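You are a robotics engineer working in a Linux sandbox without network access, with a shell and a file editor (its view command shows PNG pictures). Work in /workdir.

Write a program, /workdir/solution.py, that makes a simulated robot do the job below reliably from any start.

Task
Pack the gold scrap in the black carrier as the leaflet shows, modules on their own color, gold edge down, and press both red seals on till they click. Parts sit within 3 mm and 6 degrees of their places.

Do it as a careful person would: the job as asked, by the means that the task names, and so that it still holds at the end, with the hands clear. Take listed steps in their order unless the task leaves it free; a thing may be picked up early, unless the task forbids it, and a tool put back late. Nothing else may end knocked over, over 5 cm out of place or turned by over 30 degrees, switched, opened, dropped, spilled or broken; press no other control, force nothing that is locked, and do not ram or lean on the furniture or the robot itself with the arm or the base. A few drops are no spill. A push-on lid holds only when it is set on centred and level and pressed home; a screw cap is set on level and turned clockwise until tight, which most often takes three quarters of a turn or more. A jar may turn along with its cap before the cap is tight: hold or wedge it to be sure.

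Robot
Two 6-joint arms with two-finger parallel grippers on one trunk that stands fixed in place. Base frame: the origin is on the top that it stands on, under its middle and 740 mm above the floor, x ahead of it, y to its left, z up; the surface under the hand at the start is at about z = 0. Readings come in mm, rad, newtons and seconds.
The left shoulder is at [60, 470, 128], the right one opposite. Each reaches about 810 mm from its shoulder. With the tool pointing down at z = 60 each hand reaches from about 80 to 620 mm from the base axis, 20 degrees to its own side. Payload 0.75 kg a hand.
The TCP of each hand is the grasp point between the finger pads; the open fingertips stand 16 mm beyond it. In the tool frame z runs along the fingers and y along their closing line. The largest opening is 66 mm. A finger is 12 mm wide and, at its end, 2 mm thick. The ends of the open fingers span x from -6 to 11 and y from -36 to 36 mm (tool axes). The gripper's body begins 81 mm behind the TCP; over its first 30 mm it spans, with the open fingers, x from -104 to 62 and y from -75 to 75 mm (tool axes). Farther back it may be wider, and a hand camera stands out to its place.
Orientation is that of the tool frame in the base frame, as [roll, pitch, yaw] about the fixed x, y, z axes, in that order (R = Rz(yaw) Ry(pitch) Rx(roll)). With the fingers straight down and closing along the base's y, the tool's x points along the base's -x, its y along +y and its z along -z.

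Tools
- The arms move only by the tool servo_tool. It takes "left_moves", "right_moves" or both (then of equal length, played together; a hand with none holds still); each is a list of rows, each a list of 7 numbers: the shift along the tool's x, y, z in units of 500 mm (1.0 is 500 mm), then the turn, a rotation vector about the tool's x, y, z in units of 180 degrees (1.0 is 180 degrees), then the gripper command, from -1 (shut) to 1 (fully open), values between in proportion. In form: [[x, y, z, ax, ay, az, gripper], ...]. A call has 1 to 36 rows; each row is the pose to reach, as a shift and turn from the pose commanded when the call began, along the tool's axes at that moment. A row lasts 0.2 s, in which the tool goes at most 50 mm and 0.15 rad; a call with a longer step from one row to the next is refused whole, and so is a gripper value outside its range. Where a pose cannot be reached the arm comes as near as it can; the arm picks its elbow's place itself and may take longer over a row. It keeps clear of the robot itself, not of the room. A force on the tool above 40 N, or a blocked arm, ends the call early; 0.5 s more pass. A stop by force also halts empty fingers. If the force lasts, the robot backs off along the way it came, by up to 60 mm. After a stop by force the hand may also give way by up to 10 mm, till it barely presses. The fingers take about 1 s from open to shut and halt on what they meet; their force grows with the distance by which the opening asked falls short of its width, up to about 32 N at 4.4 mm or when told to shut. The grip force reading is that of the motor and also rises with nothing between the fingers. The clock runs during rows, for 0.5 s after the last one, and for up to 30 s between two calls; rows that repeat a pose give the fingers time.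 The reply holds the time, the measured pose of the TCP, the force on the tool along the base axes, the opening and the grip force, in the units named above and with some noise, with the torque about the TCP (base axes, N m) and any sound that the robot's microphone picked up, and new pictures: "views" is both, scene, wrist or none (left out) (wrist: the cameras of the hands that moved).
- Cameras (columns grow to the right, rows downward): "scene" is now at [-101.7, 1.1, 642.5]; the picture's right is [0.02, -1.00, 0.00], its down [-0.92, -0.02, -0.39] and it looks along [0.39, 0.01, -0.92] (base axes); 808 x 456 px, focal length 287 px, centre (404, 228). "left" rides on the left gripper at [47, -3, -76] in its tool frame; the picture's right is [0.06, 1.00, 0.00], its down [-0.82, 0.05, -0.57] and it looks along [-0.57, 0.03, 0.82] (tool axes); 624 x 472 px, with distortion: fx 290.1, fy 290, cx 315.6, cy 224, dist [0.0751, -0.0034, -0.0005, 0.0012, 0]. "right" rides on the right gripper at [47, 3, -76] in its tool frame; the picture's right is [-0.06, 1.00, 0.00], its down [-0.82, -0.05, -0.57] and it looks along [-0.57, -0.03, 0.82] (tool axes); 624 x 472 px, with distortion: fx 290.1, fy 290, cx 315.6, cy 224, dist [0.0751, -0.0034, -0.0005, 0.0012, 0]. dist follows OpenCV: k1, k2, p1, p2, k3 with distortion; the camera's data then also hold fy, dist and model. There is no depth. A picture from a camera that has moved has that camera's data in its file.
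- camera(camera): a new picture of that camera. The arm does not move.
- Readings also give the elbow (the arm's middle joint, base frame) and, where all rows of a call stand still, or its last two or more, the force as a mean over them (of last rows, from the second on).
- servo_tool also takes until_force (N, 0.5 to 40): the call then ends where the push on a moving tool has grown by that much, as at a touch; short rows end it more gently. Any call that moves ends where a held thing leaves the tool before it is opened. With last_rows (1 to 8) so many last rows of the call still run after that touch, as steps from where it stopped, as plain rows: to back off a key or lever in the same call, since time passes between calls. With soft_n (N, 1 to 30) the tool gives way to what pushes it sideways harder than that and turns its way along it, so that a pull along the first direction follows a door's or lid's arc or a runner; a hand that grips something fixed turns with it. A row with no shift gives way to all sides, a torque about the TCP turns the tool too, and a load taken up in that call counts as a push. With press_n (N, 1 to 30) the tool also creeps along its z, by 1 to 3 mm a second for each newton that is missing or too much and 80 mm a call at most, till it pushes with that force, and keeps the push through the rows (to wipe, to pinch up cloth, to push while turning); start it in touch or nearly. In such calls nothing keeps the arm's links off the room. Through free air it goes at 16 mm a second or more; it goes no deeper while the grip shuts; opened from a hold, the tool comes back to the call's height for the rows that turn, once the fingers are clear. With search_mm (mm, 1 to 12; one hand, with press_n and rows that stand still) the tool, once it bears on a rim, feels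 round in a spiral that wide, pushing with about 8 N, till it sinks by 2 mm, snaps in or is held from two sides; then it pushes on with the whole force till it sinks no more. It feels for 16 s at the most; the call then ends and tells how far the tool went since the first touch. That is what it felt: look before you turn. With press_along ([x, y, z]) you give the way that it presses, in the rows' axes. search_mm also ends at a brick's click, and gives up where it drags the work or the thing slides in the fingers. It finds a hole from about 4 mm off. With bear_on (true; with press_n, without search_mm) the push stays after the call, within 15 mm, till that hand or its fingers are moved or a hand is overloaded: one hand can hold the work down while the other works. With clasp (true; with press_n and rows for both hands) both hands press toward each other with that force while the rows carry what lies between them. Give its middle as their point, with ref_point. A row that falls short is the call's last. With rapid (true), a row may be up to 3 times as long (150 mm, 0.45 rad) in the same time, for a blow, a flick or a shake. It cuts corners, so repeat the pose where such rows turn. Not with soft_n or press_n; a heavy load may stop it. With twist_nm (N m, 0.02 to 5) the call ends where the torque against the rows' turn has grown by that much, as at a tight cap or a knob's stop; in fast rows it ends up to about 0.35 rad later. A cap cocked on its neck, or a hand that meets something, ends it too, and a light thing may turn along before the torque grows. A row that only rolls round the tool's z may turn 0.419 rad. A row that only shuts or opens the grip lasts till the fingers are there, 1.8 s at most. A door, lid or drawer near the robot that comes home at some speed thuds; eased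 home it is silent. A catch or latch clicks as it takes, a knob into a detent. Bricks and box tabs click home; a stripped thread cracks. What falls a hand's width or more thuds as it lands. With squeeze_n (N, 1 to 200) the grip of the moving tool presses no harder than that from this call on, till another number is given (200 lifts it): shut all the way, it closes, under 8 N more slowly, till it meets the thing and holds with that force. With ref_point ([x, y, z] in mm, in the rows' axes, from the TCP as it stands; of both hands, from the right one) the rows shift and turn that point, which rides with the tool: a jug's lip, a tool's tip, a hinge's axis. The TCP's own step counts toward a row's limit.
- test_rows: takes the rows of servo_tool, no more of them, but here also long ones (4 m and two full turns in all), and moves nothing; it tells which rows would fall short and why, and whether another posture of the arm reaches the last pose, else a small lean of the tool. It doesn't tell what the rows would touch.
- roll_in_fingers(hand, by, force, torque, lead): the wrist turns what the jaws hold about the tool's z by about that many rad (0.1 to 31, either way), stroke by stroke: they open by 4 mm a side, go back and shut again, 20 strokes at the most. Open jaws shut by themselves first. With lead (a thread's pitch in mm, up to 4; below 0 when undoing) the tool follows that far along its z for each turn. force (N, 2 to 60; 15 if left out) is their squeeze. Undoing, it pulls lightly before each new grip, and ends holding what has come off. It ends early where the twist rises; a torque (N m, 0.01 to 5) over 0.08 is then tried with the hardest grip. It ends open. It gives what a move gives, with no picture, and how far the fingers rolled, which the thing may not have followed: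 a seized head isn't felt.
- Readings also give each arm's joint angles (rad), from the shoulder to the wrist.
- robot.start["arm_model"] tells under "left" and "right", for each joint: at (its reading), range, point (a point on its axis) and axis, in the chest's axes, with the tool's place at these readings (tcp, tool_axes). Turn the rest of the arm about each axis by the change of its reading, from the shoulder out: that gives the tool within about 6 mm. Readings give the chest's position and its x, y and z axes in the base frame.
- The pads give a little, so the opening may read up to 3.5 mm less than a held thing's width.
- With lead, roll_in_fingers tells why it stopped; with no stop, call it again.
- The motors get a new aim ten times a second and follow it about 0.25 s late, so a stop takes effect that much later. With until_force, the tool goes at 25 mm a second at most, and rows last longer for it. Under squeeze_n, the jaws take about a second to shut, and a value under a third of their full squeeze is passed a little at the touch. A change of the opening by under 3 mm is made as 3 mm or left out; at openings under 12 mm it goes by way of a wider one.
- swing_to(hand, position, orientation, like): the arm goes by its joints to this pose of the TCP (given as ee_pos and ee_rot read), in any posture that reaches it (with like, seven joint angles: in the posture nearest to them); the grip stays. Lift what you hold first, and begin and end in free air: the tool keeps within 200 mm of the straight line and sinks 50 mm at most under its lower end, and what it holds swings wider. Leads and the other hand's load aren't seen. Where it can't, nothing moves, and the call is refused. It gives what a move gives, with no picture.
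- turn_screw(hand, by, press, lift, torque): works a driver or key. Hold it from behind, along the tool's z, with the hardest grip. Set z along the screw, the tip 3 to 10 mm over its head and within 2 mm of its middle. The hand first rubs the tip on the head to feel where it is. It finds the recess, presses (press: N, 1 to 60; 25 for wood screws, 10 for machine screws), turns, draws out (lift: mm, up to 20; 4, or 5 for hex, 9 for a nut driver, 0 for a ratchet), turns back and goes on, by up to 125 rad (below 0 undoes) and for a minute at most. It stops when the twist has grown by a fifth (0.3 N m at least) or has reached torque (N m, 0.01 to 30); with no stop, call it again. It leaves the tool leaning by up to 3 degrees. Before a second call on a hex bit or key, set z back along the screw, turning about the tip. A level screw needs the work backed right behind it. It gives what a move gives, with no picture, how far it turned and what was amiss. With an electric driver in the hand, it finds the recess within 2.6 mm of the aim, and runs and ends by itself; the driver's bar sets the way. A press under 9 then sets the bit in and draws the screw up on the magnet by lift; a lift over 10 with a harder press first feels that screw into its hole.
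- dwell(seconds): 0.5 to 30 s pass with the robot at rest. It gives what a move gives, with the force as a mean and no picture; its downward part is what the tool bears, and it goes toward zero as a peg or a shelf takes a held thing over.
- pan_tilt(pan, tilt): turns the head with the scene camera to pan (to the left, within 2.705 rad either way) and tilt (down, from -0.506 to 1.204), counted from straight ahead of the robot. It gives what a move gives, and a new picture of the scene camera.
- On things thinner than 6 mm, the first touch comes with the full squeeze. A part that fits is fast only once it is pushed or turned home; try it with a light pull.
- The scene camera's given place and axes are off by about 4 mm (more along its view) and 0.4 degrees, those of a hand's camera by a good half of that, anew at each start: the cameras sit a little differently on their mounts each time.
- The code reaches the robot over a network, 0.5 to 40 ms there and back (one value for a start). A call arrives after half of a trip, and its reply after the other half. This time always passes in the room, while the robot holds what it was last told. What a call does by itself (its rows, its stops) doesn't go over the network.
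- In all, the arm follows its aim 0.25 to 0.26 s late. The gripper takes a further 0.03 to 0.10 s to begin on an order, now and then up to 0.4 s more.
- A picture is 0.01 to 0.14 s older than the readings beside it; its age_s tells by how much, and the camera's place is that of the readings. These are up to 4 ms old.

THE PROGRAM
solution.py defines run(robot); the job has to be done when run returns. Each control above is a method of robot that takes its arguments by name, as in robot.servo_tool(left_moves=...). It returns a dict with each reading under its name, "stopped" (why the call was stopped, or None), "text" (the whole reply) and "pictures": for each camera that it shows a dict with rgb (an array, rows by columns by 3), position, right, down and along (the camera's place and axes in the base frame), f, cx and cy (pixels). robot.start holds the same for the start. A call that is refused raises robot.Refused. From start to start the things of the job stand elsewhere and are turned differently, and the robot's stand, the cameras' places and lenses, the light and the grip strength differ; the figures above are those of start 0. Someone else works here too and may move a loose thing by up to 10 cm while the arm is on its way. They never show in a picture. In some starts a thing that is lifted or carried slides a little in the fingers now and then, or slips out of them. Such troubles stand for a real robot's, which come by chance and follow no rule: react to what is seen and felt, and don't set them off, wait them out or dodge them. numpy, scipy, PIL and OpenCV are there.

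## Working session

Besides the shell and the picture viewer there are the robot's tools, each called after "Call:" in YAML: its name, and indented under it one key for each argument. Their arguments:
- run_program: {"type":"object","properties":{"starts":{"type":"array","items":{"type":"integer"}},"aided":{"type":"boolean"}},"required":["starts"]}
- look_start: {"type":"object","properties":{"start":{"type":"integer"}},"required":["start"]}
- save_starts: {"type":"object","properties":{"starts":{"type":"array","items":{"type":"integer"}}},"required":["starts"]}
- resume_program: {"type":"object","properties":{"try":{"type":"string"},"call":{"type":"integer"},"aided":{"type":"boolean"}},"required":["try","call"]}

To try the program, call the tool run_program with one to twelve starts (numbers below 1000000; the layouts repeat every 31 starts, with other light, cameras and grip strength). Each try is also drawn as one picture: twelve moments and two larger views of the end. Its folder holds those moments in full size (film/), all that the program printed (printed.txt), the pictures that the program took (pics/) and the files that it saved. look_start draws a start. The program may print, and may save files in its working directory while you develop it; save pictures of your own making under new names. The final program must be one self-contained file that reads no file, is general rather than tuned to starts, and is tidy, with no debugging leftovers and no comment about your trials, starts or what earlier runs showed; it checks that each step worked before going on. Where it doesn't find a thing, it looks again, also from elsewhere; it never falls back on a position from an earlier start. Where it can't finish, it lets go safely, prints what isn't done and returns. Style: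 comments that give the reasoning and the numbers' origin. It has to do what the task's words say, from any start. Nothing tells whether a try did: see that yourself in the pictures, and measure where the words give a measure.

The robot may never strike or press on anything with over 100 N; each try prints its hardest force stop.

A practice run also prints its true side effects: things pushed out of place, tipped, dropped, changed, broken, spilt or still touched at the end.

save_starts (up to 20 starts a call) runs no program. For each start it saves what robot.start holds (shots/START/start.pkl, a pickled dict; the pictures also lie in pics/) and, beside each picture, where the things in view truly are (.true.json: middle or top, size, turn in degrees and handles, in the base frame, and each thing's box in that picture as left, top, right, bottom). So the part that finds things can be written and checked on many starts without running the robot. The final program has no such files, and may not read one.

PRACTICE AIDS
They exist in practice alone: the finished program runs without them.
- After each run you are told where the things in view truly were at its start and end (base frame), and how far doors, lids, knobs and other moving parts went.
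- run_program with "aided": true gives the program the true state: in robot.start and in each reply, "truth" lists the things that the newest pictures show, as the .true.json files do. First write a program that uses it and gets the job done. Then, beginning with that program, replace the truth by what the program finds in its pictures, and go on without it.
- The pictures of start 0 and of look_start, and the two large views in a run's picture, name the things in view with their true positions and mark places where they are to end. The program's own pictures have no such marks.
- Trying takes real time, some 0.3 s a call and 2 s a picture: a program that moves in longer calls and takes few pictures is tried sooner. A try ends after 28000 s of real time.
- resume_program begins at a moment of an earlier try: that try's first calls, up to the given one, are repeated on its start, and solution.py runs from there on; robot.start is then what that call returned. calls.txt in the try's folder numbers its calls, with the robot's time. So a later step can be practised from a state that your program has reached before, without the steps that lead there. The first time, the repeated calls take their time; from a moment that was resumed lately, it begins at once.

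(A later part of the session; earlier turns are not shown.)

View /workdir/runs/046_start335/film.png

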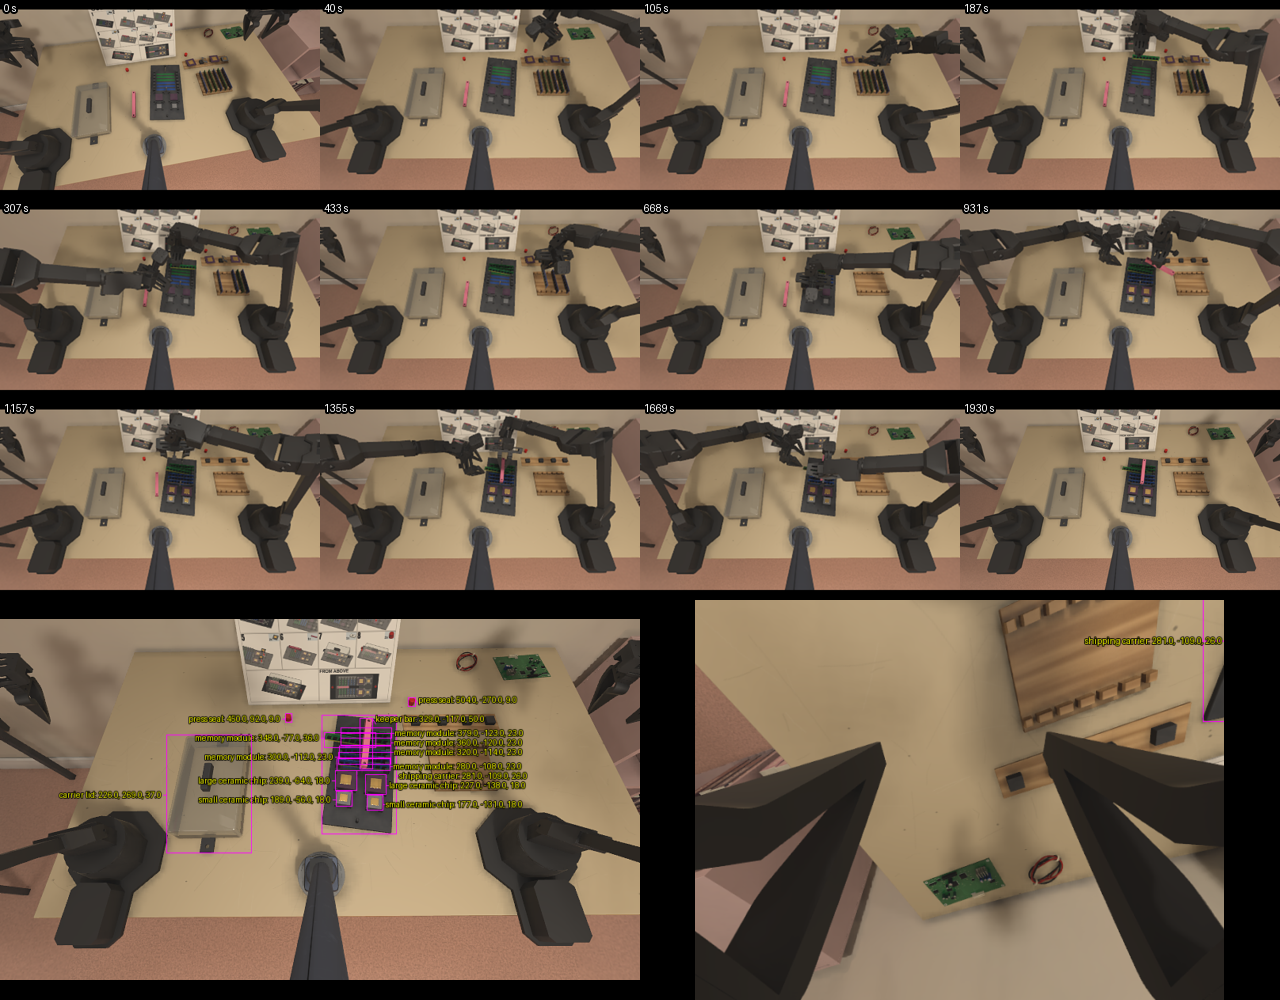

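```bash
cd /workdir && sed -n 257,308p runs/046_start335/log.txt | cut -c1-230
```

```text
 333.1 #151 PACK green module0 [-60.   0.   8.] yaw 90.0 tilt 0.0
 333.1 #151   plan direct 73 0.6
 333.1 #151 take right green module0 G([-32.   0.  19.] z [ 0.  0. -1.] x [-1.  0. -0.]) [-0.  0.  1.]
 333.1 #151 park left
 348.8 #152   sent l n18 lag [11.  0.  8. -9. -2. 11.] mm [ 1. -1.  3.] |3| q [-0.   -0.41  1.93  0.12  1.5  -0.27] q4max 1.50 q4min 0.65 held None
 362.6 #155   sent r n18 lag [-9.  9. 17.  3. -5. -8.] mm [4. 3. 7.] |8| q [ 0.35 -0.44  2.41 -0.08  1.14  0.36] q4max 1.51 q4min 1.14 held None
 363.5 #157   look 60 right
 363.5 #157    ok   green module0 44/62e1.5s2.2 44/62e1.7s0.7 [ 279.8 -406.2    8.2] yaw -0.1 tilt 0.1  ERR [-5.2  2.8  0.2] true yaw -90.0 tilt 0
 365.0 #158   grip r 16 -> 16.0 F 0.0
 367.7 #159   sent r n10 lag [-11.  13.  11.   6.  -1. -14.] mm [4. 3. 6.] |8| q [ 0.35 -0.34  2.51 -0.08  0.94  0.36] q4max 1.14 q4min 0.94 held None
 367.7 #159   approach r miss [  4.33   2.94   6.04   3.41 -24.33  -0.57] lead [  5.  -8. -16.  -3.  -3.   4.] q2 2.51
 370.5 #160   approach r miss [ 1.5   0.75 -0.56  4.03 -1.25 -0.97] lead [ -6.   6.  -3.   3.  -6. -11.] q2 2.54
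 372.3 #162   grip r 0 -> 2.8 F 33.0
 374.0 #163   sent r n6 lag [  6. -10. -17.  -3.   3.  16.] mm [-5. -2. -7.] |9| q [ 0.34 -0.44  2.41 -0.07  1.14  0.34] q4max 1.14 q4min 0.93 held green module
 374.0 #163 insert right [-60.   0.   8.] yaw -90.0 tilt 0.0
 378.3 #164   sent r n18 lag [  7. -10.   1.   3.  -5.   5.] mm [ 2. -3. -4.] |5| q [ 0.89  0.28  1.61 -0.04  1.19 -0.55] q4max 1.24 q4min 1.19 held green module
 378.3 #165   look 61 right
 378.3 #165    ok   carrier0 240/268e13.5s1.5 239/268e13.5s1.0 [279.9 -98.7  -0. ] yaw 172.1 tilt 0.1  ERR [-3.1  2.3 -0. ] true yaw 172.0 tilt 0
 386.4 #166   approach r miss [-0.4   0.17 -3.69 -7.47  7.11 -2.63] lead [-5.  2. -2.  1. -3. -9.] q2 1.65
 386.4 #167   look 62 right
 386.4 #167    ok   carrier0 169/186e10.6s0.8 168/186e10.5s0.5 [279.9 -98.6  -0. ] yaw 172.1 tilt 0.1  ERR [-3.1  2.4 -0. ] true yaw 172.0 tilt 0
 389.4 #168   approach r miss [-0.62 -0.25 -3.03 -6.49  6.23 -1.01] lead [ -5.  -8.   1.   0.  -6. -12.] q2 1.68
 392.1 #169   approach r miss [-0.2  -0.87 -3.58 -6.88  1.85  6.47] lead [ -6. -13.   2.  -0.  -7. -13.] q2 1.68
 394.8 #170   approach r miss [-0.87 -0.45 -2.89 -2.84  8.4   3.9 ] lead [ -6. -17.   0.   2.  -6. -10.] q2 1.68
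 397.5 #171   approach r miss [ 0.54  1.47 -0.9  -1.01 -1.61 -1.62] lead [ -5. -19.  -0.  -1.  -6.  -7.] q2 1.67
 400.2 #172   approach r miss [-0.16 -0.29 -1.33 -0.48  5.03  3.67] lead [ -6. -21.   2.   0.  -6.  -9.] q2 1.68
 400.2 #173   look 63 right
 400.2 #173    ok   carrier0 162/175e9.8s0.5 [279.9 -98.6  -0. ] yaw 172.1 tilt 0.1  ERR [-3.1  2.4 -0. ] true yaw 172.0 tilt 0
 403.1 #174   approach r miss [ 0.02 -1.06 -2.13 -4.85 -1.22  4.27] lead [ -5. -22.   2.  -1.  -6.  -6.] q2 1.68
 403.1 #175   look 64 right
 403.1 #175    ok   carrier0 154/168e9.1s0.7 [279.9 -98.6  -0. ] yaw 172.1 tilt 0.1  ERR [-3.1  2.4 -0. ] true yaw 172.0 tilt 0
 406.0 #176   approach r miss [ 0.39 -0.82 -0.71 -0.56 -1.7  -4.  ] lead [ -5. -23.   0.   0.  -5.  -5.] q2 1.68
 406.0 #177   look 65 right
 406.0 #177    ok   carrier0 156/175e10.3s0.7 159/175e10.5s0.3 [279.9 -98.6  -0. ] yaw 172.1 tilt 0.1  ERR [-3.1  2.5 -0. ] true yaw 172.0 tilt 0
 408.0 #179   look 66 right
 408.0 #179    ok   carrier0 123/144e7.5s0.4 123/144e7.5s0.3 [279.8 -98.6  -0. ] yaw 172.3 tilt 0.1  ERR [-3.3  2.4 -0. ] true yaw 172.0 tilt 0
 408.0 #179   misfit [-1.  -0.8 16. ] z [20.8 20.8 11.2 11.2] F [1.3, 0.9, 1.4] w 2.8 aim-q [ 0.8 -1.5 -3.3]
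 409.1 #181   look 67 right
 409.1 #181    ok   carrier0 126/148e8.7s0.3 126/148e8.7s0.2 [280.  -98.4  -0. ] yaw 172.2 tilt 0.1  ERR [-3.   2.6 -0. ] true yaw 172.0 tilt 0
 409.1 #181   misfit [ 0.1 -0.2 14.7] z [19.9 19.9  9.5  9.5] F [0.1, -0.3, 1.0] w 2.8 aim-q [-0.4 -1.6 -7. ]
 410.7 #183   look 68 right
 410.7 #183    ok   carrier0 111/128e9.4s0.6 112/129e9.8s0.6 [280.  -98.5  -0. ] yaw 172.2 tilt 0.1  ERR [-3.   2.6 -0. ] true yaw 172.0 tilt 0
 410.7 #183   misfit [ 0.1 -3.   4.3] z [5.  5.  3.5 3.5] F [-3.7, -6.3, 8.0] w 2.8 aim-q [ 0.3  3.7 -7.9]
 410.7 #183 release right
 413.0 #185   grip r 16 -> 15.8 F 0.1
 416.1 #187   grip r 66 -> 65.6 F 0.0
 416.1 #188   look 69 right
 416.1 #188    ok   carrier0 322/366e13.9s0.5 322/366e13.9s0.3 [280.  -97.9  -0. ] yaw 172.2 tilt 0.1  ERR [-3.1  3.1 -0. ] true yaw 172.0 tilt 0
 416.1 #188 verify green module0 [-60.   0.   8.] yaw -90.0 tilt 0.0 [<<run_path>.View object at 0x7fc404b480f0>]
 416.1 #188    ok   green module0 38/62e1.9s0.6 [ 339.5 -106.8    8.3] yaw 82.4 tilt 0.9  ERR [-3.5  2.  -8.7] true yaw -8.0 tilt 8
 416.1 #188   misfit [ 0.1 -0.7  0.2] z [ 1.4  1.4 -0.9 -0.9] 
 416.1 #188 PACK blue module2 [-40.   0.   8.] yaw 90.0 tilt 0.0
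```

```bash
cd /workdir && cat src/s3_vision.py
```

```text
# ----------------------------------------------------------------------------
# Estimation
# ----------------------------------------------------------------------------
# Standard deviations of a pose: x, y, z, then turns about x, y, z.
RESTING = np.array([6, 6, 0.2, 0.001, 0.001, 0.08])     # on a level support, place roughly known
LEVEL = np.array([8, 8, 8, 0.005, 0.005, 0.08])         # the same at an unknown height
ASKEW = np.array([2, 2, 2, 0.1, 0.1, 0.1])              # found by a search in several pictures
PUSHED = np.array([6, 6, 0, 0, 0, 0.08])                # added when a thing may have been moved
FIXED = np.full(6, 1e-4)
CHANCE = 0.3        # so much of a wrong outline meets edges by chance; what is hidden counts as much


class Filter:
    """One Gaussian over all unknowns, which come in blocks of six."""

    def __init__(self, like=None):
        self.x, self.P = (like.x.copy(), like.P.copy()) if like else (np.zeros(0), np.zeros((0, 0)))

    def add(self, sigma):
        block = np.arange(6) + len(self.x)
        self.x, self.P = np.pad(self.x, (0, 6)), np.pad(self.P, (0, 6))
        self.loosen(block, sigma)
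        return block

    def loosen(self, block, sigma):
        """Add doubt: six deviations, or rows that each give one direction."""
        rows = np.diag(sigma) if np.ndim(sigma) == 1 else sigma
        self.P[np.ix_(block, block)] += rows.T @ rows

    def forget(self, block, sigma, keep=0.0):
        self.x[block] *= keep
        self.P[block] *= keep
        self.P[:, block] *= keep
        self.loosen(block, np.multiply(sigma, np.sqrt(1 - keep ** 2)))

    def accept(self, fit):
        prior = self.P[np.ix_(fit.active, fit.active)]
        gain = np.linalg.solve(prior, self.P[fit.active]).T
        self.x = self.x + gain @ (fit.x - self.x)[fit.active]
        self.P = self.P - gain @ (prior - fit.covariance) @ gain.T
        self.P = (self.P + self.P.T) / 2


class Thing:
    """Something with a shape, on the table or riding on a parent (an arm or the carrier)."""

    def __init__(self, kalman, kind, T, sigma=RESTING, parent=None):
        self.kalman, self.kind, self.shape = kalman, kind, SHAPES[kind]
        self.block = kalman.add(sigma)
        self.base, self.parent = T, parent
        self.packed = self.lost = False
        self.shunned = []       # (arm, tool pose) of the attempts to take or seat it that have failed

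    def put(self, T, sigma, parent=None):
        self.base, self.parent = T, parent
        self.kalman.forget(self.block, sigma)

    def local(self, x=None):
        return nudged(self.base, (self.kalman.x if x is None else x)[self.block])

    def world(self, x=None):
        return self.local(x) if self.parent is None else self.parent.world(x) @ self.local(x)

    def centre(self, x=None):
        return apply(self.world(x), self.shape.boxes[0, :3])

    def unknowns(self):
        return self.block if self.parent is None else np.r_[self.block, self.parent.unknowns()]


def twins(thing, others):
    """Those of the others that could be taken for the thing by their colour."""
    return [t for t in others if t.shape.colour == thing.shape.colour]


def bodies(things):
    return [(t.world(), t.shape.boxes[0]) for t in things]


def hidden(points, eye, boxes, grow):
    """Which points have one of the boxes between them and the eye."""
    ray = eye - points
    ray[abs(ray) < 1e-9] = 1e-9
    half = boxes[:, 3:] + grow
    a = (boxes[:, :3] - half - points[:, None]) / ray[:, None]
    b = (boxes[:, :3] + half - points[:, None]) / ray[:, None]
    enter, leave = np.minimum(a, b).max(2), np.maximum(a, b).min(2)
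    return ((enter < leave) & (leave * norm(ray)[:, None] > 3) & (enter < 1)).any(1)


def camera_pose(picture):
    axes = np.array([picture["right"], picture["down"], picture["along"]]).T
    return pose(Rotation.from_matrix(axes).as_matrix(), picture["position"])


class View:
    """A picture, the camera's pose as a function of the unknowns, and the hands that may be in the way."""

    def __init__(self, picture, placed, unknowns, hands=()):
        self.hands = list(hands)
        self.rgb = picture["rgb"].astype(np.float32)
        self.focal = np.array([picture["f"], picture.get("fy", picture["f"])])
        self.centre = np.array([picture["cx"], picture["cy"]])
        self.dist = picture.get("dist", np.zeros(5))
        self.world, self.unknowns = placed, unknowns
        self.free = np.ones(self.rgb.shape[:2], np.uint8)

    def project(self, points):
        xy = points[..., :2] / np.maximum(points[..., 2:], 1)
        x, y = xy[..., 0], xy[..., 1]
        k1, k2, p1, p2 = self.dist[:4]
        r = np.minimum(x * x + y * y, 6)
        skew = np.stack([2 * p1 * x * y + p2 * (r + 2 * x * x), p1 * (r + 2 * y * y) + 2 * p2 * x * y], -1)
        return (xy * (1 + k1 * r + k2 * r * r)[..., None] + skew) * self.focal + self.centre

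    def sample(self, image, uv, border=cv2.BORDER_REPLICATE):
        count = uv.size // 2        # laid out in rows of 512, since remap limits a table's sides
        table = np.resize(np.clip(uv, -1e4, 1e4).astype(np.float32), (count // 512 + 1, 512, 2))
        values = cv2.remap(image, table, None, cv2.INTER_LINEAR, borderMode=border)
        return values.reshape(-1, *image.shape[2:])[:count].reshape(uv.shape[:-1] + image.shape[2:])

    @functools.lru_cache(12)
    def logs(self, blur):
        return np.log(cv2.GaussianBlur(self.rgb, (0, 0), blur) + 8)

    def mask_fingers(self, mount, width):
        for side in (-1, 1):
            outline = np.vstack([np.linspace(a, b, 12) for a, b in zip(FINGER, FINGER[1:])])
            outline = np.vstack([[27, 60, -44], [27, 14, -44], outline])
            uv = self.project(apply(inv(mount), (outline + (0, width / 2, 0)) * (1, side, 1)))
            far = self.centre[0] + side * 700
            polygon = np.vstack([[far, uv[0, 1]], uv, [uv[-1, 0], 700], [far, 700]])
            cv2.fillPoly(self.free, [np.round(polygon).astype(np.int32)], 0)
        self.free = cv2.erode(self.free, np.ones((7, 7), np.uint8))

    def without(self, placed_boxes):
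        """A copy in which these boxes are masked like the fingers."""
        view = copy.copy(self)
        view.free = self.free.copy()
        for T, box in placed_boxes:
            corners = apply(inv(self.world()) @ T, box[:3] + (box[3:] + 1) * CUBE)
            if corners[:, 2].min() > 20:
                cv2.fillConvexPoly(view.free, cv2.convexHull(np.round(self.project(corners)).astype(np.int32)), 0)
        return view

    def outline(self, shape, X, others=(), masked=True):
        """The edge samples that should show at pose X in the camera's frame; pixels; outward normals."""
        rows = shape.samples[in_stance(shape.samples, self.world() @ X)]
        eye = inv(X)[:3, 3]
        back = eye - rows[:, :3]
        rows = rows[((rows[:, 6:9] * back).sum(1) > 0) != ((rows[:, 9:12] * back).sum(1) > 0)]
        points = apply(X, rows[:, :3])
        uv = self.project(points)
        size = np.array(self.free.shape[::-1])
        keep = (points[:, 2] > 20) & (uv > 3).all(1) & (uv < size - 4).all(1)
        if masked:
            pixel = np.clip(np.round(uv).astype(int), 0, size - 1)
            keep &= self.free[pixel[:, 1], pixel[:, 0]] > 0
        if keep.any() and len(shape.boxes):
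            keep[keep] = ~hidden(rows[keep, :3], eye, shape.boxes, -0.4)
        for Y, boxes in others:
            if keep.any():
                keep[keep] = ~hidden(apply(inv(Y), points[keep]), inv(Y)[:3, 3], boxes, 0.6)
        rows, uv = rows[keep], uv[keep]
        along = unit(self.project(apply(X, rows[:, :3] + 0.05 * rows[:, 3:6])) - uv)
        normal = np.c_[along[:, 1], -along[:, 0]]
        out = self.project(apply(X, rows[:, :3] + 0.05 * rows[:, 12:15])) - uv
        return rows, uv, normal * np.sign((out * normal).sum(1))[:, None]

    def edges(self, uv, normal, tint, reach):
        """How far along each normal the tint falls most, in pixels, and by how much it falls."""
        steps = np.arange(-reach - 4, reach + 4.1, 0.5)
        line = uv[:, None] + steps[:, None] * normal[:, None]
        along = np.c_[-normal[:, 1], normal[:, 0]][:, None]
        profile = sum(self.sample(self.rgb, line + d * along) for d in (-1.3, 0, 1.3)) / 3
        smooth = gaussian_filter1d(profile, 1.5, axis=1)
        level = (np.log(smooth + 8) * tint[:, None]).sum(2)
        fall = np.minimum(level[:, 5:-11] - level[:, 11:-5], 1.0) * (1 - 0.3 * (steps[8:-8] / reach) ** 2)
        i, k = np.arange(len(uv)), fall.argmax(1) + 8
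        # The logarithm would pull a blurred edge to its darker side, so the fine place comes
        # from the plain colour difference between the two sides.
        contrast = smooth[i, k - 4] - smooth[i, k + 4]
        slope = -(gaussian_filter1d(profile, 1.6, axis=1, order=1) * contrast[:, None]).sum(2)
        near = k[:, None] + np.arange(-3, 4)
        k = near[i, slope[i[:, None], near].argmax(1)]
        a, b, c = slope[i, k - 1], slope[i, k], slope[i, k + 1]
        fine = np.clip(0.5 * (a - c) / np.minimum(a - 2 * b + c, -1e-6), -1, 1)
        return steps[k] + 0.5 * fine, fall.max(1) * ((b >= a) & (b >= c))

    def table_colour(self):
        logs, valid, _ = self.from_above(TABLE_MIDDLE, 400, 8)
        logs = logs[valid] if valid.sum() > 50 else np.log(self.rgb[::8, ::8] + 8).reshape(-1, 3)
        colours = np.c_[logs[:, 0] - logs[:, 1], logs[:, 2] - logs[:, 1], logs.mean(1)]
        colours = colours[colours[:, 2] >= np.median(colours[:, 2])]    # the table is bright,
        colours = colours[colours[:, 1] <= np.median(colours[:, 1])]    # and yellower than paper or the lid
        return np.median(colours, 0)

    def likeness(self, logs, colour, spread):
        """From 0 to 1: how much these log colours are like the given one."""
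        colours = np.stack([logs[..., 0] - logs[..., 1], logs[..., 2] - logs[..., 1], logs.mean(2)], -1)
        return np.exp(-0.5 * (((colours - self.table_colour() - colour) / spread) ** 2).sum(2))

    def from_above(self, middle, radius, cell):
        """The picture laid out on the level plane through middle: log colours, validity, points."""
        span = np.arange(-int(radius / cell), int(radius / cell) + 1) * cell
        grid = middle + np.stack([*np.meshgrid(span, span), np.zeros((len(span),) * 2)], -1)
        points = apply(inv(self.world()), grid)
        uv = self.project(points)
        blur = 0.5 * cell * self.focal[0] / norm(middle - self.world()[:3, 3])
        colours = self.sample(cv2.GaussianBlur(self.rgb, (0, 0), max(blur, 0.5)), uv)
        valid = (self.sample(self.free, uv, cv2.BORDER_CONSTANT) > 0) & (points[..., 2] > 20)
        return np.log(colours + 8), valid, grid


class Fit:
    """The unknowns that best explain a thing's edges in a picture, given what was known before."""

    def __init__(self, kalman, view, thing, around, guess=None):
        self.view, self.thing, self.x = view, thing, kalman.x.copy()
        self.active = np.unique(np.r_[view.unknowns, thing.unknowns()])
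        self.prior_x, self.covariance = kalman.x[self.active], kalman.P[np.ix_(self.active, self.active)]
        self.prior = np.linalg.inv(self.covariance)
        self.hits = self.share = self.evidence = self.expected = self.surprise = 0
        shape = thing.shape
        if thing.kind == "lid" and any(norm((t.centre() - thing.centre())[:2]) < 100
                                       for t in around if t.kind == "carrier"):
            shape = SHAPES["lid over carrier"]
        if guess is not None:
            self.solve(*view.outline(shape, inv(view.world()) @ guess), 1000)
        # From a guess or from a wide search, edges are sought ever closer (in pixels).
        for reach in (None, 4, 3, 2, 2) if guess is None else (10, 7, 5, 4, 3, 2, 2):
            others = [(inv(view.world(self.x)) @ t.world(self.x), t.shape.boxes)
                      for t in around + view.hands if t is not thing]
            rows, uv, normal = view.outline(shape, self.relative(self.x), others, thing.kind != "fingers")
            self.expected = len(rows)
            if len(rows) < 6:
                return
            if reach is None:
                every = len(rows) // 130 + 1
                self.search(rows[::every], uv[::every], normal[::every], self.unclaimed(around))
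                continue
            offset, fall = view.edges(uv, normal, rows[:, 15:18], reach)
            clear = fall > 0.06             # about three times the grain of a dim picture
            miss = self.solve(rows[clear], (uv + offset[:, None] * normal)[clear], normal[clear], reach)
        hit = abs(miss) < 0.9
        self.hits = int(hit.sum())
        self.share = self.hits / (self.expected + 3)    # a mere scrap of outline counts less
        line = rows[:, 18].astype(int)                  # in the evidence, short and long lines weigh alike
        self.evidence = (np.minimum(fall, 0.3) / 0.3 / np.bincount(line)[line])[clear][hit].sum()
        self.evidence -= CHANCE * len(set(line))
        moved = self.x[self.active] - self.prior_x
        self.surprise = np.sqrt(moved @ self.prior @ moved)

    def unclaimed(self, around):
        """Where the picture's edges may be this thing's: not on the fingers, nor on the next module's rim."""
        free = self.view.free | (self.thing.kind == "fingers")
        for other in around:
            if other is not self.thing and other.kind in MODULES and self.thing.kind in MODULES:
                rim = np.linspace((-MODULE_HALF, 0, MODULE_HEIGHT), (MODULE_HALF, 0, MODULE_HEIGHT), 12)
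                rim = apply(inv(self.view.world(self.x)) @ other.world(self.x), rim)
                cv2.polylines(free, [np.round(self.view.project(rim[rim[:, 2] > 20])).astype(np.int32)], False, 0, 7)
        return free

    def search(self, rows, uv, normal, free):
        """Try poses all over the filter's doubt, breed from those that lie on edges, and keep the best."""
        chain, X = self.chain(), self.relative(self.x)
        doubt = chain @ self.covariance @ chain.T
        root = np.linalg.cholesky(doubt + 1e-14 * np.eye(6))
        pixels = self.misses(rows, uv, normal)[1] @ root        # how far one deviation moves each sample
        if norm(pixels).max() < 1:
            return
        line = rows[:, 18].astype(int)
        weight = np.bincount(line)[line] ** -0.5
        points, random = rows[:, :3] @ X[:3, :3].T, np.random.default_rng(0)
        tries = np.vstack([np.zeros(6), 1.4 * random.normal(size=(1500, 6))])
        for blur in (2.4, 1.6, 1.0, 0.7):
            d = tries @ root.T
            turned = np.einsum("nij,kj->nki", Rotation.from_rotvec(d[:, 3:]).as_matrix(), points)
            at = self.view.project(turned + (X[:3, 3] + d[:, :3])[:, None])
            logs, step = self.view.logs(blur), 1.5 * blur * normal
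            fall = ((self.view.sample(logs, at - step) - self.view.sample(logs, at + step)) * rows[:, 15:18]).sum(2)
            merit = (np.clip(fall / 0.3, 0, 1) - CHANCE) * self.view.sample(free, at, cv2.BORDER_CONSTANT)
            # Three deviations from the expected pose must be paid for with a tenth of the outline.
            score = merit @ weight / weight.sum() - (tries ** 2).sum(1) / 90
            best = tries[np.argsort(-score)[:20]]
            spread = np.linalg.cholesky(np.linalg.inv(4 * np.eye(6) + pixels.T @ pixels / len(rows) / (blur / 2) ** 2))
            tries = np.vstack([best, np.repeat(best, 25, 0) + random.normal(size=(500, 6)) @ spread.T])
        self.x[self.active] += self.covariance @ chain.T @ np.linalg.solve(doubt, root @ best[0])

    def relative(self, x):
        return inv(self.view.world(x)) @ self.thing.world(x)

    def chain(self):
        """How the thing's pose before the camera changes with each unknown."""
        X = self.relative(self.x)
        return np.array([gap(self.relative(self.x + d), X) for d in np.eye(len(self.x))[self.active] * 1e-5]).T * 1e5

    def misses(self, rows, uv, normal):
        """How far the model's edges lie beyond the found ones, and how that changes with the pose."""
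        X = self.relative(self.x)
        points = apply(X, rows[:, :3])
        miss = ((self.view.project(points) - uv) * normal).sum(1)
        by_point = np.stack([((self.view.project(points + d) - uv) * normal).sum(1) - miss
                             for d in np.eye(3) * 1e-3], 1) * 1e3
        return miss, np.c_[by_point, np.cross(points - X[:3, 3], by_point)]

    def solve(self, rows, uv, normal, reach):
        chain = self.chain()
        line = rows[:, 18].astype(int)
        # Grain is 0.3 px a sample; light and blur shift a whole line by some 0.25 px.
        variance = 0.3 ** 2 + 0.25 ** 2 * np.bincount(line, minlength=1)[line]
        for tighter in (1, 2, 3, 4):
            miss, jacobian = self.misses(rows, uv, normal)
            jacobian = jacobian @ chain
            weight = 1 / (1 + (miss * tighter / (1.5 * reach)) ** 2) ** 2 / variance
            self.covariance = np.linalg.inv(self.prior + jacobian.T @ (jacobian * weight[:, None]))
            self.x[self.active] -= self.covariance @ (self.prior @ (self.x[self.active] - self.prior_x)
                                                      + jacobian.T @ (weight * miss))
        return miss


def seeds(view, shape, height, around):
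    """Where, on the level plane at this height, the shape's colour is densest; the best first."""
    cell = 2.0
    logs, valid, grid = view.from_above(TABLE_MIDDLE + height * UP, TABLE_Y, cell)
    valid &= (grid[..., 0] > TABLE_X[0]) & (grid[..., 0] < TABLE_X[1]) & (abs(grid[..., 1]) < TABLE_Y)
    size = max(3, int(shape.blob / cell))
    density = cv2.GaussianBlur(view.likeness(logs, shape.colour, shape.spread) * valid, (0, 0), size / 3.5)
    peaks = (density == maximum_filter(density, size // 2 + 1)) & (density > 0.08)
    points = grid[peaks][np.argsort(-density[peaks])]
    eye = view.world()[:3, 3]
    for thing in around:
        back = inv(thing.world())
        points = points[~hidden(apply(back, points), apply(back, eye), thing.shape.boxes, -1.0)]
    return points


def match(view, shape, seed, turns, radius):
    """Slide the shape's outline, in each of these orientations, round a seed: best (score, pose)."""
    camera = view.world()
    eye = camera[:3, 3]
    cell = max(norm(seed - eye) / view.focal[0], shape.extent / 120, radius / 60)
    reach = int(radius / cell)
    logs, valid, _ = view.from_above(seed, radius + 1.7 * shape.extent + 8 * cell, cell)
    middle, levels, best = len(valid) // 2, {}, (0.0, shift(*seed) @ turns[0] @ shift(*-shape.anchor))

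    def window(image, at):
        return image[at[1] - reach:at[1] + reach + 1, at[0] - reach:at[0] + reach + 1]

    def lay(points):
        return (eye + (points - eye) * ((seed[2] - eye[2]) / (points[:, 2] - eye[2]))[:, None] - seed)[:, :2] / cell

    for rotation in turns:
        T = shift(*seed) @ rotation @ shift(*-shape.anchor)
        rows, _, _ = view.outline(shape, inv(camera) @ T, masked=False)
        rows = rows[::len(rows) // 120 + 1]
        at = lay(apply(T, rows[:, :3]))
        along = unit(lay(apply(T, rows[:, :3] + 0.05 * rows[:, 3:6])) - at)
        normal = np.c_[along[:, 1], -along[:, 0]]
        normal *= np.sign(((lay(apply(T, rows[:, :3] + 0.05 * rows[:, 12:15])) - at) * normal).sum(1))[:, None]
        ends = np.round(np.stack([at - 1.1 * normal, at + 1.8 * normal], 1)).astype(int) + middle
        score = np.zeros((2 * reach + 1,) * 2, np.float32)
        for (inner, outer), tint in zip(np.clip(ends, reach, 2 * middle - reach), rows[:, 15:18]):
            key = tint.tobytes()
            if key not in levels:
                levels[key] = np.where(valid, logs @ tint.astype(np.float32), np.nan) / shape.contrast
            fall = window(levels[key], inner) - window(levels[key], outer)
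            score += np.fmin(np.fmax(fall, 0), 1)           # what the fingers hide counts nothing
        row, column = np.unravel_index(score.argmax(), score.shape)
        if score.max() / (len(rows) + 3) > best[0]:
            best = (score.max() / (len(rows) + 3), shift((column - reach) * cell, (row - reach) * cell) @ T)
    return best


def align(view, shape, T, radius, span):
    """The best match within radius of pose T and span degrees about the upright: coarse, then fine."""
    step = min(15.0, 500 / shape.extent)                    # turns the outline's ends by about 9 mm
    for _ in range(2):
        angles = np.arange(-(span // step), span // step + 1) * step * DEG
        turns = [turn(2, a) @ pose(T[:3, :3]) for a in angles]
        score, T = match(view, shape, apply(T, shape.anchor), turns, radius)
        radius, span, step = 8 + 0.2 * radius, min(span, step), step / 3
    return score, T
```

```bash
cd /workdir && cat src/s6_plan.py
```

```text
# ----------------------------------------------------------------------------
# Choosing arms and grasps
# ----------------------------------------------------------------------------
HOVER = 60.0                        # this far above a grasp or a seat, a load clears the carrier's posts
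LEANS = np.arange(-50, 51, 10) * DEG       # the steepest serve only to turn a fallen thing over


class Grasp:
    """A pinch: the tool's pose in the thing's frame, and the opening before and after."""

    def __init__(self, tips, facing, lean, width, opening, cost=0.0, places=True):
        # Leaning lowers one corner of the 10 mm wide tips, so they are raised by as much.
        self.T = shift(*tips) @ facing @ shift(z=-5 * abs(np.sin(lean))) @ turn(1, lean) @ shift(*-TIP)
        self.width, self.opening, self.cost = width, opening, cost + (lean / (25 * DEG)) ** 2
        self.places = places and abs(lean) < 45 * DEG       # whether the thing can be seated from this grasp
        self.on_rim = width < 5     # a module then shows its own hand's camera too little to be tracked


def side_grasps(places_x, depths, height):
    """For a long thing that has fallen on its side: across its height, to be passed to the other hand."""
    return [Grasp((x, side * depth, height / 2), turn(0, side * np.pi / 2) @ turn(2, half) @ DOWN, lean,
                  height, height + play, depths[0] - depth + 12 - play, places=False)
            for x, depth, side, half, lean, play
            in itertools.product(places_x, depths, (-1, 1), (0, np.pi), LEANS[1::2], (12, 7))]


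@functools.lru_cache(None)
def grasps(kind):
    quarters, over = [turn(2, k * np.pi / 2) @ DOWN for k in range(4)], turn(0, np.pi)
    if kind in MODULES:
        # On the bare strip under the top edge, and off the middle: there the fingers miss the
        # posts, and the camera can see the near end.  Neighbours stand 20 mm apart.
        return [Grasp((x, 0, MODULE_HEIGHT - 11), facing, lean, 3.0, 16, (abs(x) - 32) / 30, x * facing[0, 0] > 0)
                for x, facing, lean in itertools.product((-54, -44, -32, 32, 44, 54), quarters[::2], LEANS[1:-1])
                ] + side_grasps((-55, -30, 0, 30, 55), (3, 1, -1), MODULE_HEIGHT)
    if kind in CHIP_HALF:           # as deep as whatever the chip lies on allows; from below if it is upside down
        width = 2 * CHIP_HALF[kind]
        return [Grasp((0, 0, z), side @ facing, lean, width, width + play, cost + 11 - play, side is EYE)
                for z, side, cost in ((1.2, EYE, 0), (3.5, EYE, 3.5), (6.5, over, 0))
                for facing, lean, play in itertools.product(quarters, LEANS, (11, 6))]
    if kind == "seal":
        return [Grasp((0, 0, z), side @ turn(2, k * np.pi / 8) @ DOWN, lean, 2 * SEAL_RADIUS, 32, 0, side is EYE)
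                for z, side in ((7.5, EYE), (9.5, over)) for k in range(16) for lean in LEANS]
    if kind == "bar":               # it is the same upside down
        return ([Grasp((x, 0, 4), facing, lean, 15.8, 34, abs(x) / 8) for x in (0, -40, 40) for facing in quarters[::2]
                 for lean in LEANS] + side_grasps((-50, 50), (4,), BAR_HEIGHT))
    return [Grasp((0, 0, LID_TOP + 3), facing, lean, 18, 34) for facing in quarters[::2] for lean in LEANS]


def turned_copies(kind, T):
    """All the poses in which a thing looks the same as in T."""
    count = min(16, 360 // SHAPES[kind].period)
    return [T @ turn(2, 2 * np.pi * k / count) for k in range(count)]


def reach_cost(arm, T):
    return max(strain(arm.joints(T)), strain(arm.joints(raised(T, HOVER))))


def cheapest(options, extra, patience=20000):
    """The best of (cost, ...) options once a slow extra cost is added; None if all are infinite."""
    best = (np.inf, None)
    for option in sorted(options, key=lambda option: option[0])[:patience]:
        if option[0] >= best[0]:
            break
        cost = option[0] + extra(*option[1:])
        if cost < best[0]:
            best = (cost, *option[1:])
    return best if best[0] < np.inf else None


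class Planner:
    """Ways to bring one thing from where it is to one of its goals."""

    def __init__(self, cell, thing):
        self.cell, self.thing, self.grasps = cell, thing, grasps(thing.kind)
        self.obstacles, self.surface = cell.obstacles(without=[thing]), thing.shape.surface(20)
        self.holds = [(0, arm, arm.grasp) for arm in cell.arms if arm.held is thing] or self.stances(thing.world())

    def crowding(self, arm, T, grasp):
        """What it costs that the hand comes close to other things as it holds the thing in pose T.

        The models err on the safe side, so a slight overlap is a last resort rather than ruled out.
        """
        q = arm.joints(T @ grasp.T)
        wide, shut = (self.obstacles.clearance(arm.balls(q, gripper_balls(w))) for w in (grasp.opening, grasp.width))
        overlap = max(0.3 - wide, -shut)
        return np.inf if overlap > 3 else 3 * max(0, 1 - wide / 6) ** 2 + (overlap > 0) * (25 + 5 * overlap)

    def distrust(self, arm, T):
        """What has failed is apt to fail again, and so is anything within some 40 mm and 35 degrees of it."""
        return sum(5 * np.exp(-((gap(T, P) / np.repeat([40, 0.6], 3)) ** 2).sum())
                   for other, P in self.thing.shunned if other is arm)

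    def risk(self, arm, T, grasp):
        return self.crowding(arm, T, grasp) + self.distrust(arm, T @ grasp.T)

    def stances(self, T):
        """(cost, arm, grasp) for each way to get at the thing in pose T, from no more than 60 degrees aside."""
        options = [(reach_cost(arm, T @ g.T) + g.cost + 0.3 * arm.parked, arm, g)
                   for g in self.grasps if (T @ g.T)[2, 2] < -0.5 for arm in self.cell.arms]
        options = [(cost + self.risk(arm, T, g), arm, g) for cost, arm, g in options if cost < np.inf]
        return [option for option in options if option[0] < np.inf]

    def direct(self, holds, goals):
        """(cost, arm, grasp, goal): the arm that picks the thing up also sets it down."""
        options = [(cost + reach_cost(arm, goal @ g.T), arm, g, goal)
                   for cost, arm, g in holds if g.places for goal in goals]
        return cheapest(options, lambda arm, g, goal: self.risk(arm, goal, g))

    def free_spots(self, apart):
        """Places on the table, so far apart, with room round the thing; those easiest for both arms first."""
        outline = self.thing.shape.surface(10)
        outline = np.c_[outline[:, :2], np.full(len(outline), 30), np.full(len(outline), 28)]
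        low = outline - (0, 0, 27, 28)
        spots = [shift(x, y) @ turn(2, a) for x in range(100, 460, 20) for y in range(-500, 501, 20)
                 for a in (0, np.pi / 2)]
        spots = [T for T in spots if self.obstacles.clearance(moved_balls(T, outline)) > 0
                 and self.obstacles.clearance(moved_balls(T, low * (1.5, 1.5, 1, 1))) > 2]
        chosen = []
        for T in sorted(spots, key=lambda T: max(norm(T[:3, 3] - arm.shoulder) for arm in self.cell.arms)):
            if all(norm(T[:3, 3] - P[:3, 3]) > apart or T[0, 0] != P[0, 0] and self.thing.shape.period > 90
                   for P in chosen):
                chosen.append(T)
        return chosen

    def relay(self, goals):
        """(cost, arm, grasp, spot): set it down on a free spot from which either arm can go on."""
        options = []
        for spot in self.free_spots(25)[:30]:
            first = self.direct(self.holds, turned_copies(self.thing.kind, spot))
            second = first and self.direct(self.stances(spot), goals)
            if second:
                options.append((first[0] + second[0], *first[1:]))
            if len(options) == 6:
                break
        return min(options, key=lambda option: option[0], default=None)

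    def laid(self, grasp, lean):
        """(cost, pose) of the thing on the table under a tool that leans so: upright and low is best."""
        middle = self.thing.shape.boxes[0, :3]
        T = pose((DOWN @ turn(1, lean) @ inv(grasp.T))[:3, :3])
        T = shift(*-apply(T, middle)) @ T
        T = raised(T, -apply(T, self.surface)[:, 2].min())
        return 20 * np.arccos(np.clip(T[2, 2], -1, 1)) + apply(T, middle)[2] / 3, T

    def resting(self):
        """(cost, arm, grasp, pose): onto a free spot, so that leaning the tool now and next time sets it upright."""
        # A long thing must lie along its spot; the others may face any way.
        headings = np.arange(0, 360, 180 if self.thing.shape.period > 90 else 30) * DEG
        spots = [spot @ turn(2, heading) for spot in self.free_spots(70)[:12] for heading in headings]

        @functools.lru_cache(None)
        def promise(grasp):
            return min(self.laid(grasp, lean)[0] for lean in LEANS)

        def placings(cost, arm, grasp, T):
            options = [(cost + reach_cost(arm, spot @ T @ grasp.T), arm, grasp, spot @ T) for spot in spots]
            options = [(cost + self.crowding(arm, P, grasp), arm, grasp, P) for cost, *_, P in options if cost < np.inf]
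            return [option for option in options if option[0] < np.inf]

        def onward(_arm, _grasp, T):
            return min((cost + promise(g) for cost, _, g in self.stances(T)), default=200)

        ways = [(cost + extra, arm, grasp, T) for cost, arm, grasp in self.holds
                for extra, T in (self.laid(grasp, lean) for lean in LEANS)]
        ways = (placings(*way) for way in sorted(ways, key=lambda way: way[0])[:200])
        options = sum(itertools.islice(filter(None, ways), 4), [])
        sample = np.random.default_rng(0).permutation(len(options))[:60]       # looking ahead is slow
        return cheapest([options[i] for i in sample], onward)

    def handover(self, goals):
        """(cost, giver, grasp, meeting pose, taker's grasp): pass the thing from hand to hand."""
        takes = [take for goal in goals for take in self.stances(goal) if take[2].places]
        # A taker that does not reach the goal can at least pass it back into a good grasp.
        takes += [(15 + g.cost, arm, g) for arm in self.cell.arms for g in self.grasps if g.places]

        @functools.lru_cache(None)
        def hand(grasp):
            return moved_balls(grasp.T, gripper_balls(grasp.opening))

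        options = [(a + b, giver, give, take) for a, giver, give in sorted(self.holds, key=lambda hold: hold[0])[:80]
                   for b, taker, take in takes if taker is not giver and ball_clearance(hand(give), hand(take)) >= 14]
        best = cheapest(options, lambda *option: (self.meeting(*option) or [np.inf])[0], 500)
        return best and (*best[:3], self.meeting(*best[1:])[1], best[3])

    @functools.lru_cache(None)
    def meeting(self, giver, give, take):
        """(cost, pose of the thing) at which both hands can hold it at ease, low over the table."""
        taker, options = self.cell.other(giver), []
        up = -unit(give.T[:3, 2] + take.T[:3, 2])
        level = pose(Rotation.align_vectors([[0, 0, 1]], [up])[0].as_matrix())
        for x, y, heading in itertools.product((190, 250, 310), (-60, 0, 60), np.arange(0, 360, 20) * DEG):
            T = shift(x, y, 85) @ turn(2, heading) @ level
            postures = giver.joints(raised(T @ give.T, 30)), taker.joints(raised(T @ take.T, 50))
            options.append((sum(map(strain, postures)), T))

        def extra(T):
            a, b = (arm.balls(arm.joints(T @ g.T), gripper_balls(g.opening))
                    for arm, g in ((giver, give), (taker, take)))
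            return 0 if min(ball_clearance(a, b), self.obstacles.clearance(np.vstack([a, b]))) >= 14 else np.inf
        return cheapest(options, extra)
```

```bash
cd /workdir && sed -n '498,512p' runs/041_start335/calls.txt | cut -c1-400; for r in 042 043 044 045; do echo == $r; ls runs/${r}_start335 | head; tail -15 runs/${r}_start335/printed.txt | cut -c1-260; done
```

```text
498 890.9 s servo_tool
499 892.6 s servo_tool
500 892.6 s camera
501 897.1 s servo_tool
502 901.0 s servo_tool
503 901.9 s swing_to
504 916.2 s servo_tool
505 920.5 s servo_tool
506 922.2 s servo_tool
507 930.2 s servo_tool
508 932.1 s servo_tool
509 932.1 s camera
510 932.1 s camera
511 935.2 s servo_tool
512 935.2 s camera
== 042
calls.txt
film
film.png
pics
printed.txt
solution.py
[142.8, 180.4, 309.6] [3.059, -0.326, 1.74] [1.356, 0.044, 0.0, 1.281, -0.115, 2.136, -0.105] [241.3, -526.0, 256.4]
shipping carrier [282.0, -105.0, 26.0] 171.0 0
keeper bar [332.0, -113.0, 46.0] -8.0 0
carrier lid [153.0, 181.0, 270.0] 94.0 21
== 043
calls.txt
film
film.png
pics
printed.txt
solution.py
[256.1, -69.8, 154.5] [-2.941, -0.571, -0.166] [1.421, 0.904, 0.0, 0.49, -0.613, 1.74, -1.937] [241.2, -525.9, 256.3]
shipping carrier [282.0, -105.0, 26.0] 171.0 0
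carrier lid [268.0, -61.0, 118.0] -3.0 13
== 044
calls.txt
film
film.png
pics
printed.txt
solution.py
[264.6, -102.1, 112.1] [-3.142, -0.654, -0.127] [1.421, 0.841, 0.0, 0.775, -0.642, 1.368, -1.766] [241.3, -525.7, 256.3]
shipping carrier [282.0, -105.0, 26.0] 171.0 0
keeper bar [332.0, -116.0, 52.0] -7.0 7
carrier lid [284.0, -104.0, 72.0] -9.0 3
== 045
calls.txt
film
film.png
printed.txt
solution.py
left_grasp_force: 33.3
left_joint angles: [1.356, 0.044, 0.0, 1.281, -0.113, 2.136, -0.105]
left_elbow: [74.9, 399.0, 425.0]
right_ee_pos: [241.3, -526.0, 256.4]
right_ee_rot: [-3.136, -0.011, 2.836]
right_force: [1.0, -0.7, -0.5]
right_moment: [-0.03, -0.01, -0.05]
right_width: 65.8
right_grasp_force: 0.1
right_joint angles: [-0.293, -0.546, 0.0, 1.981, -0.005, 1.719, 0.01]
right_elbow: [-41.0, -440.0, 415.2]
left joints allow a turn about the tool's z of: [2.793, -3.142]
chest position: [0.2, -0.1, 127.9]
chest axes: [[1.0, 0.0, 0.0], [0.0, 1.0, 0.0], [0.0, 0.0, 1.0]]
head pan, tilt: [0.0, 1.148]
```

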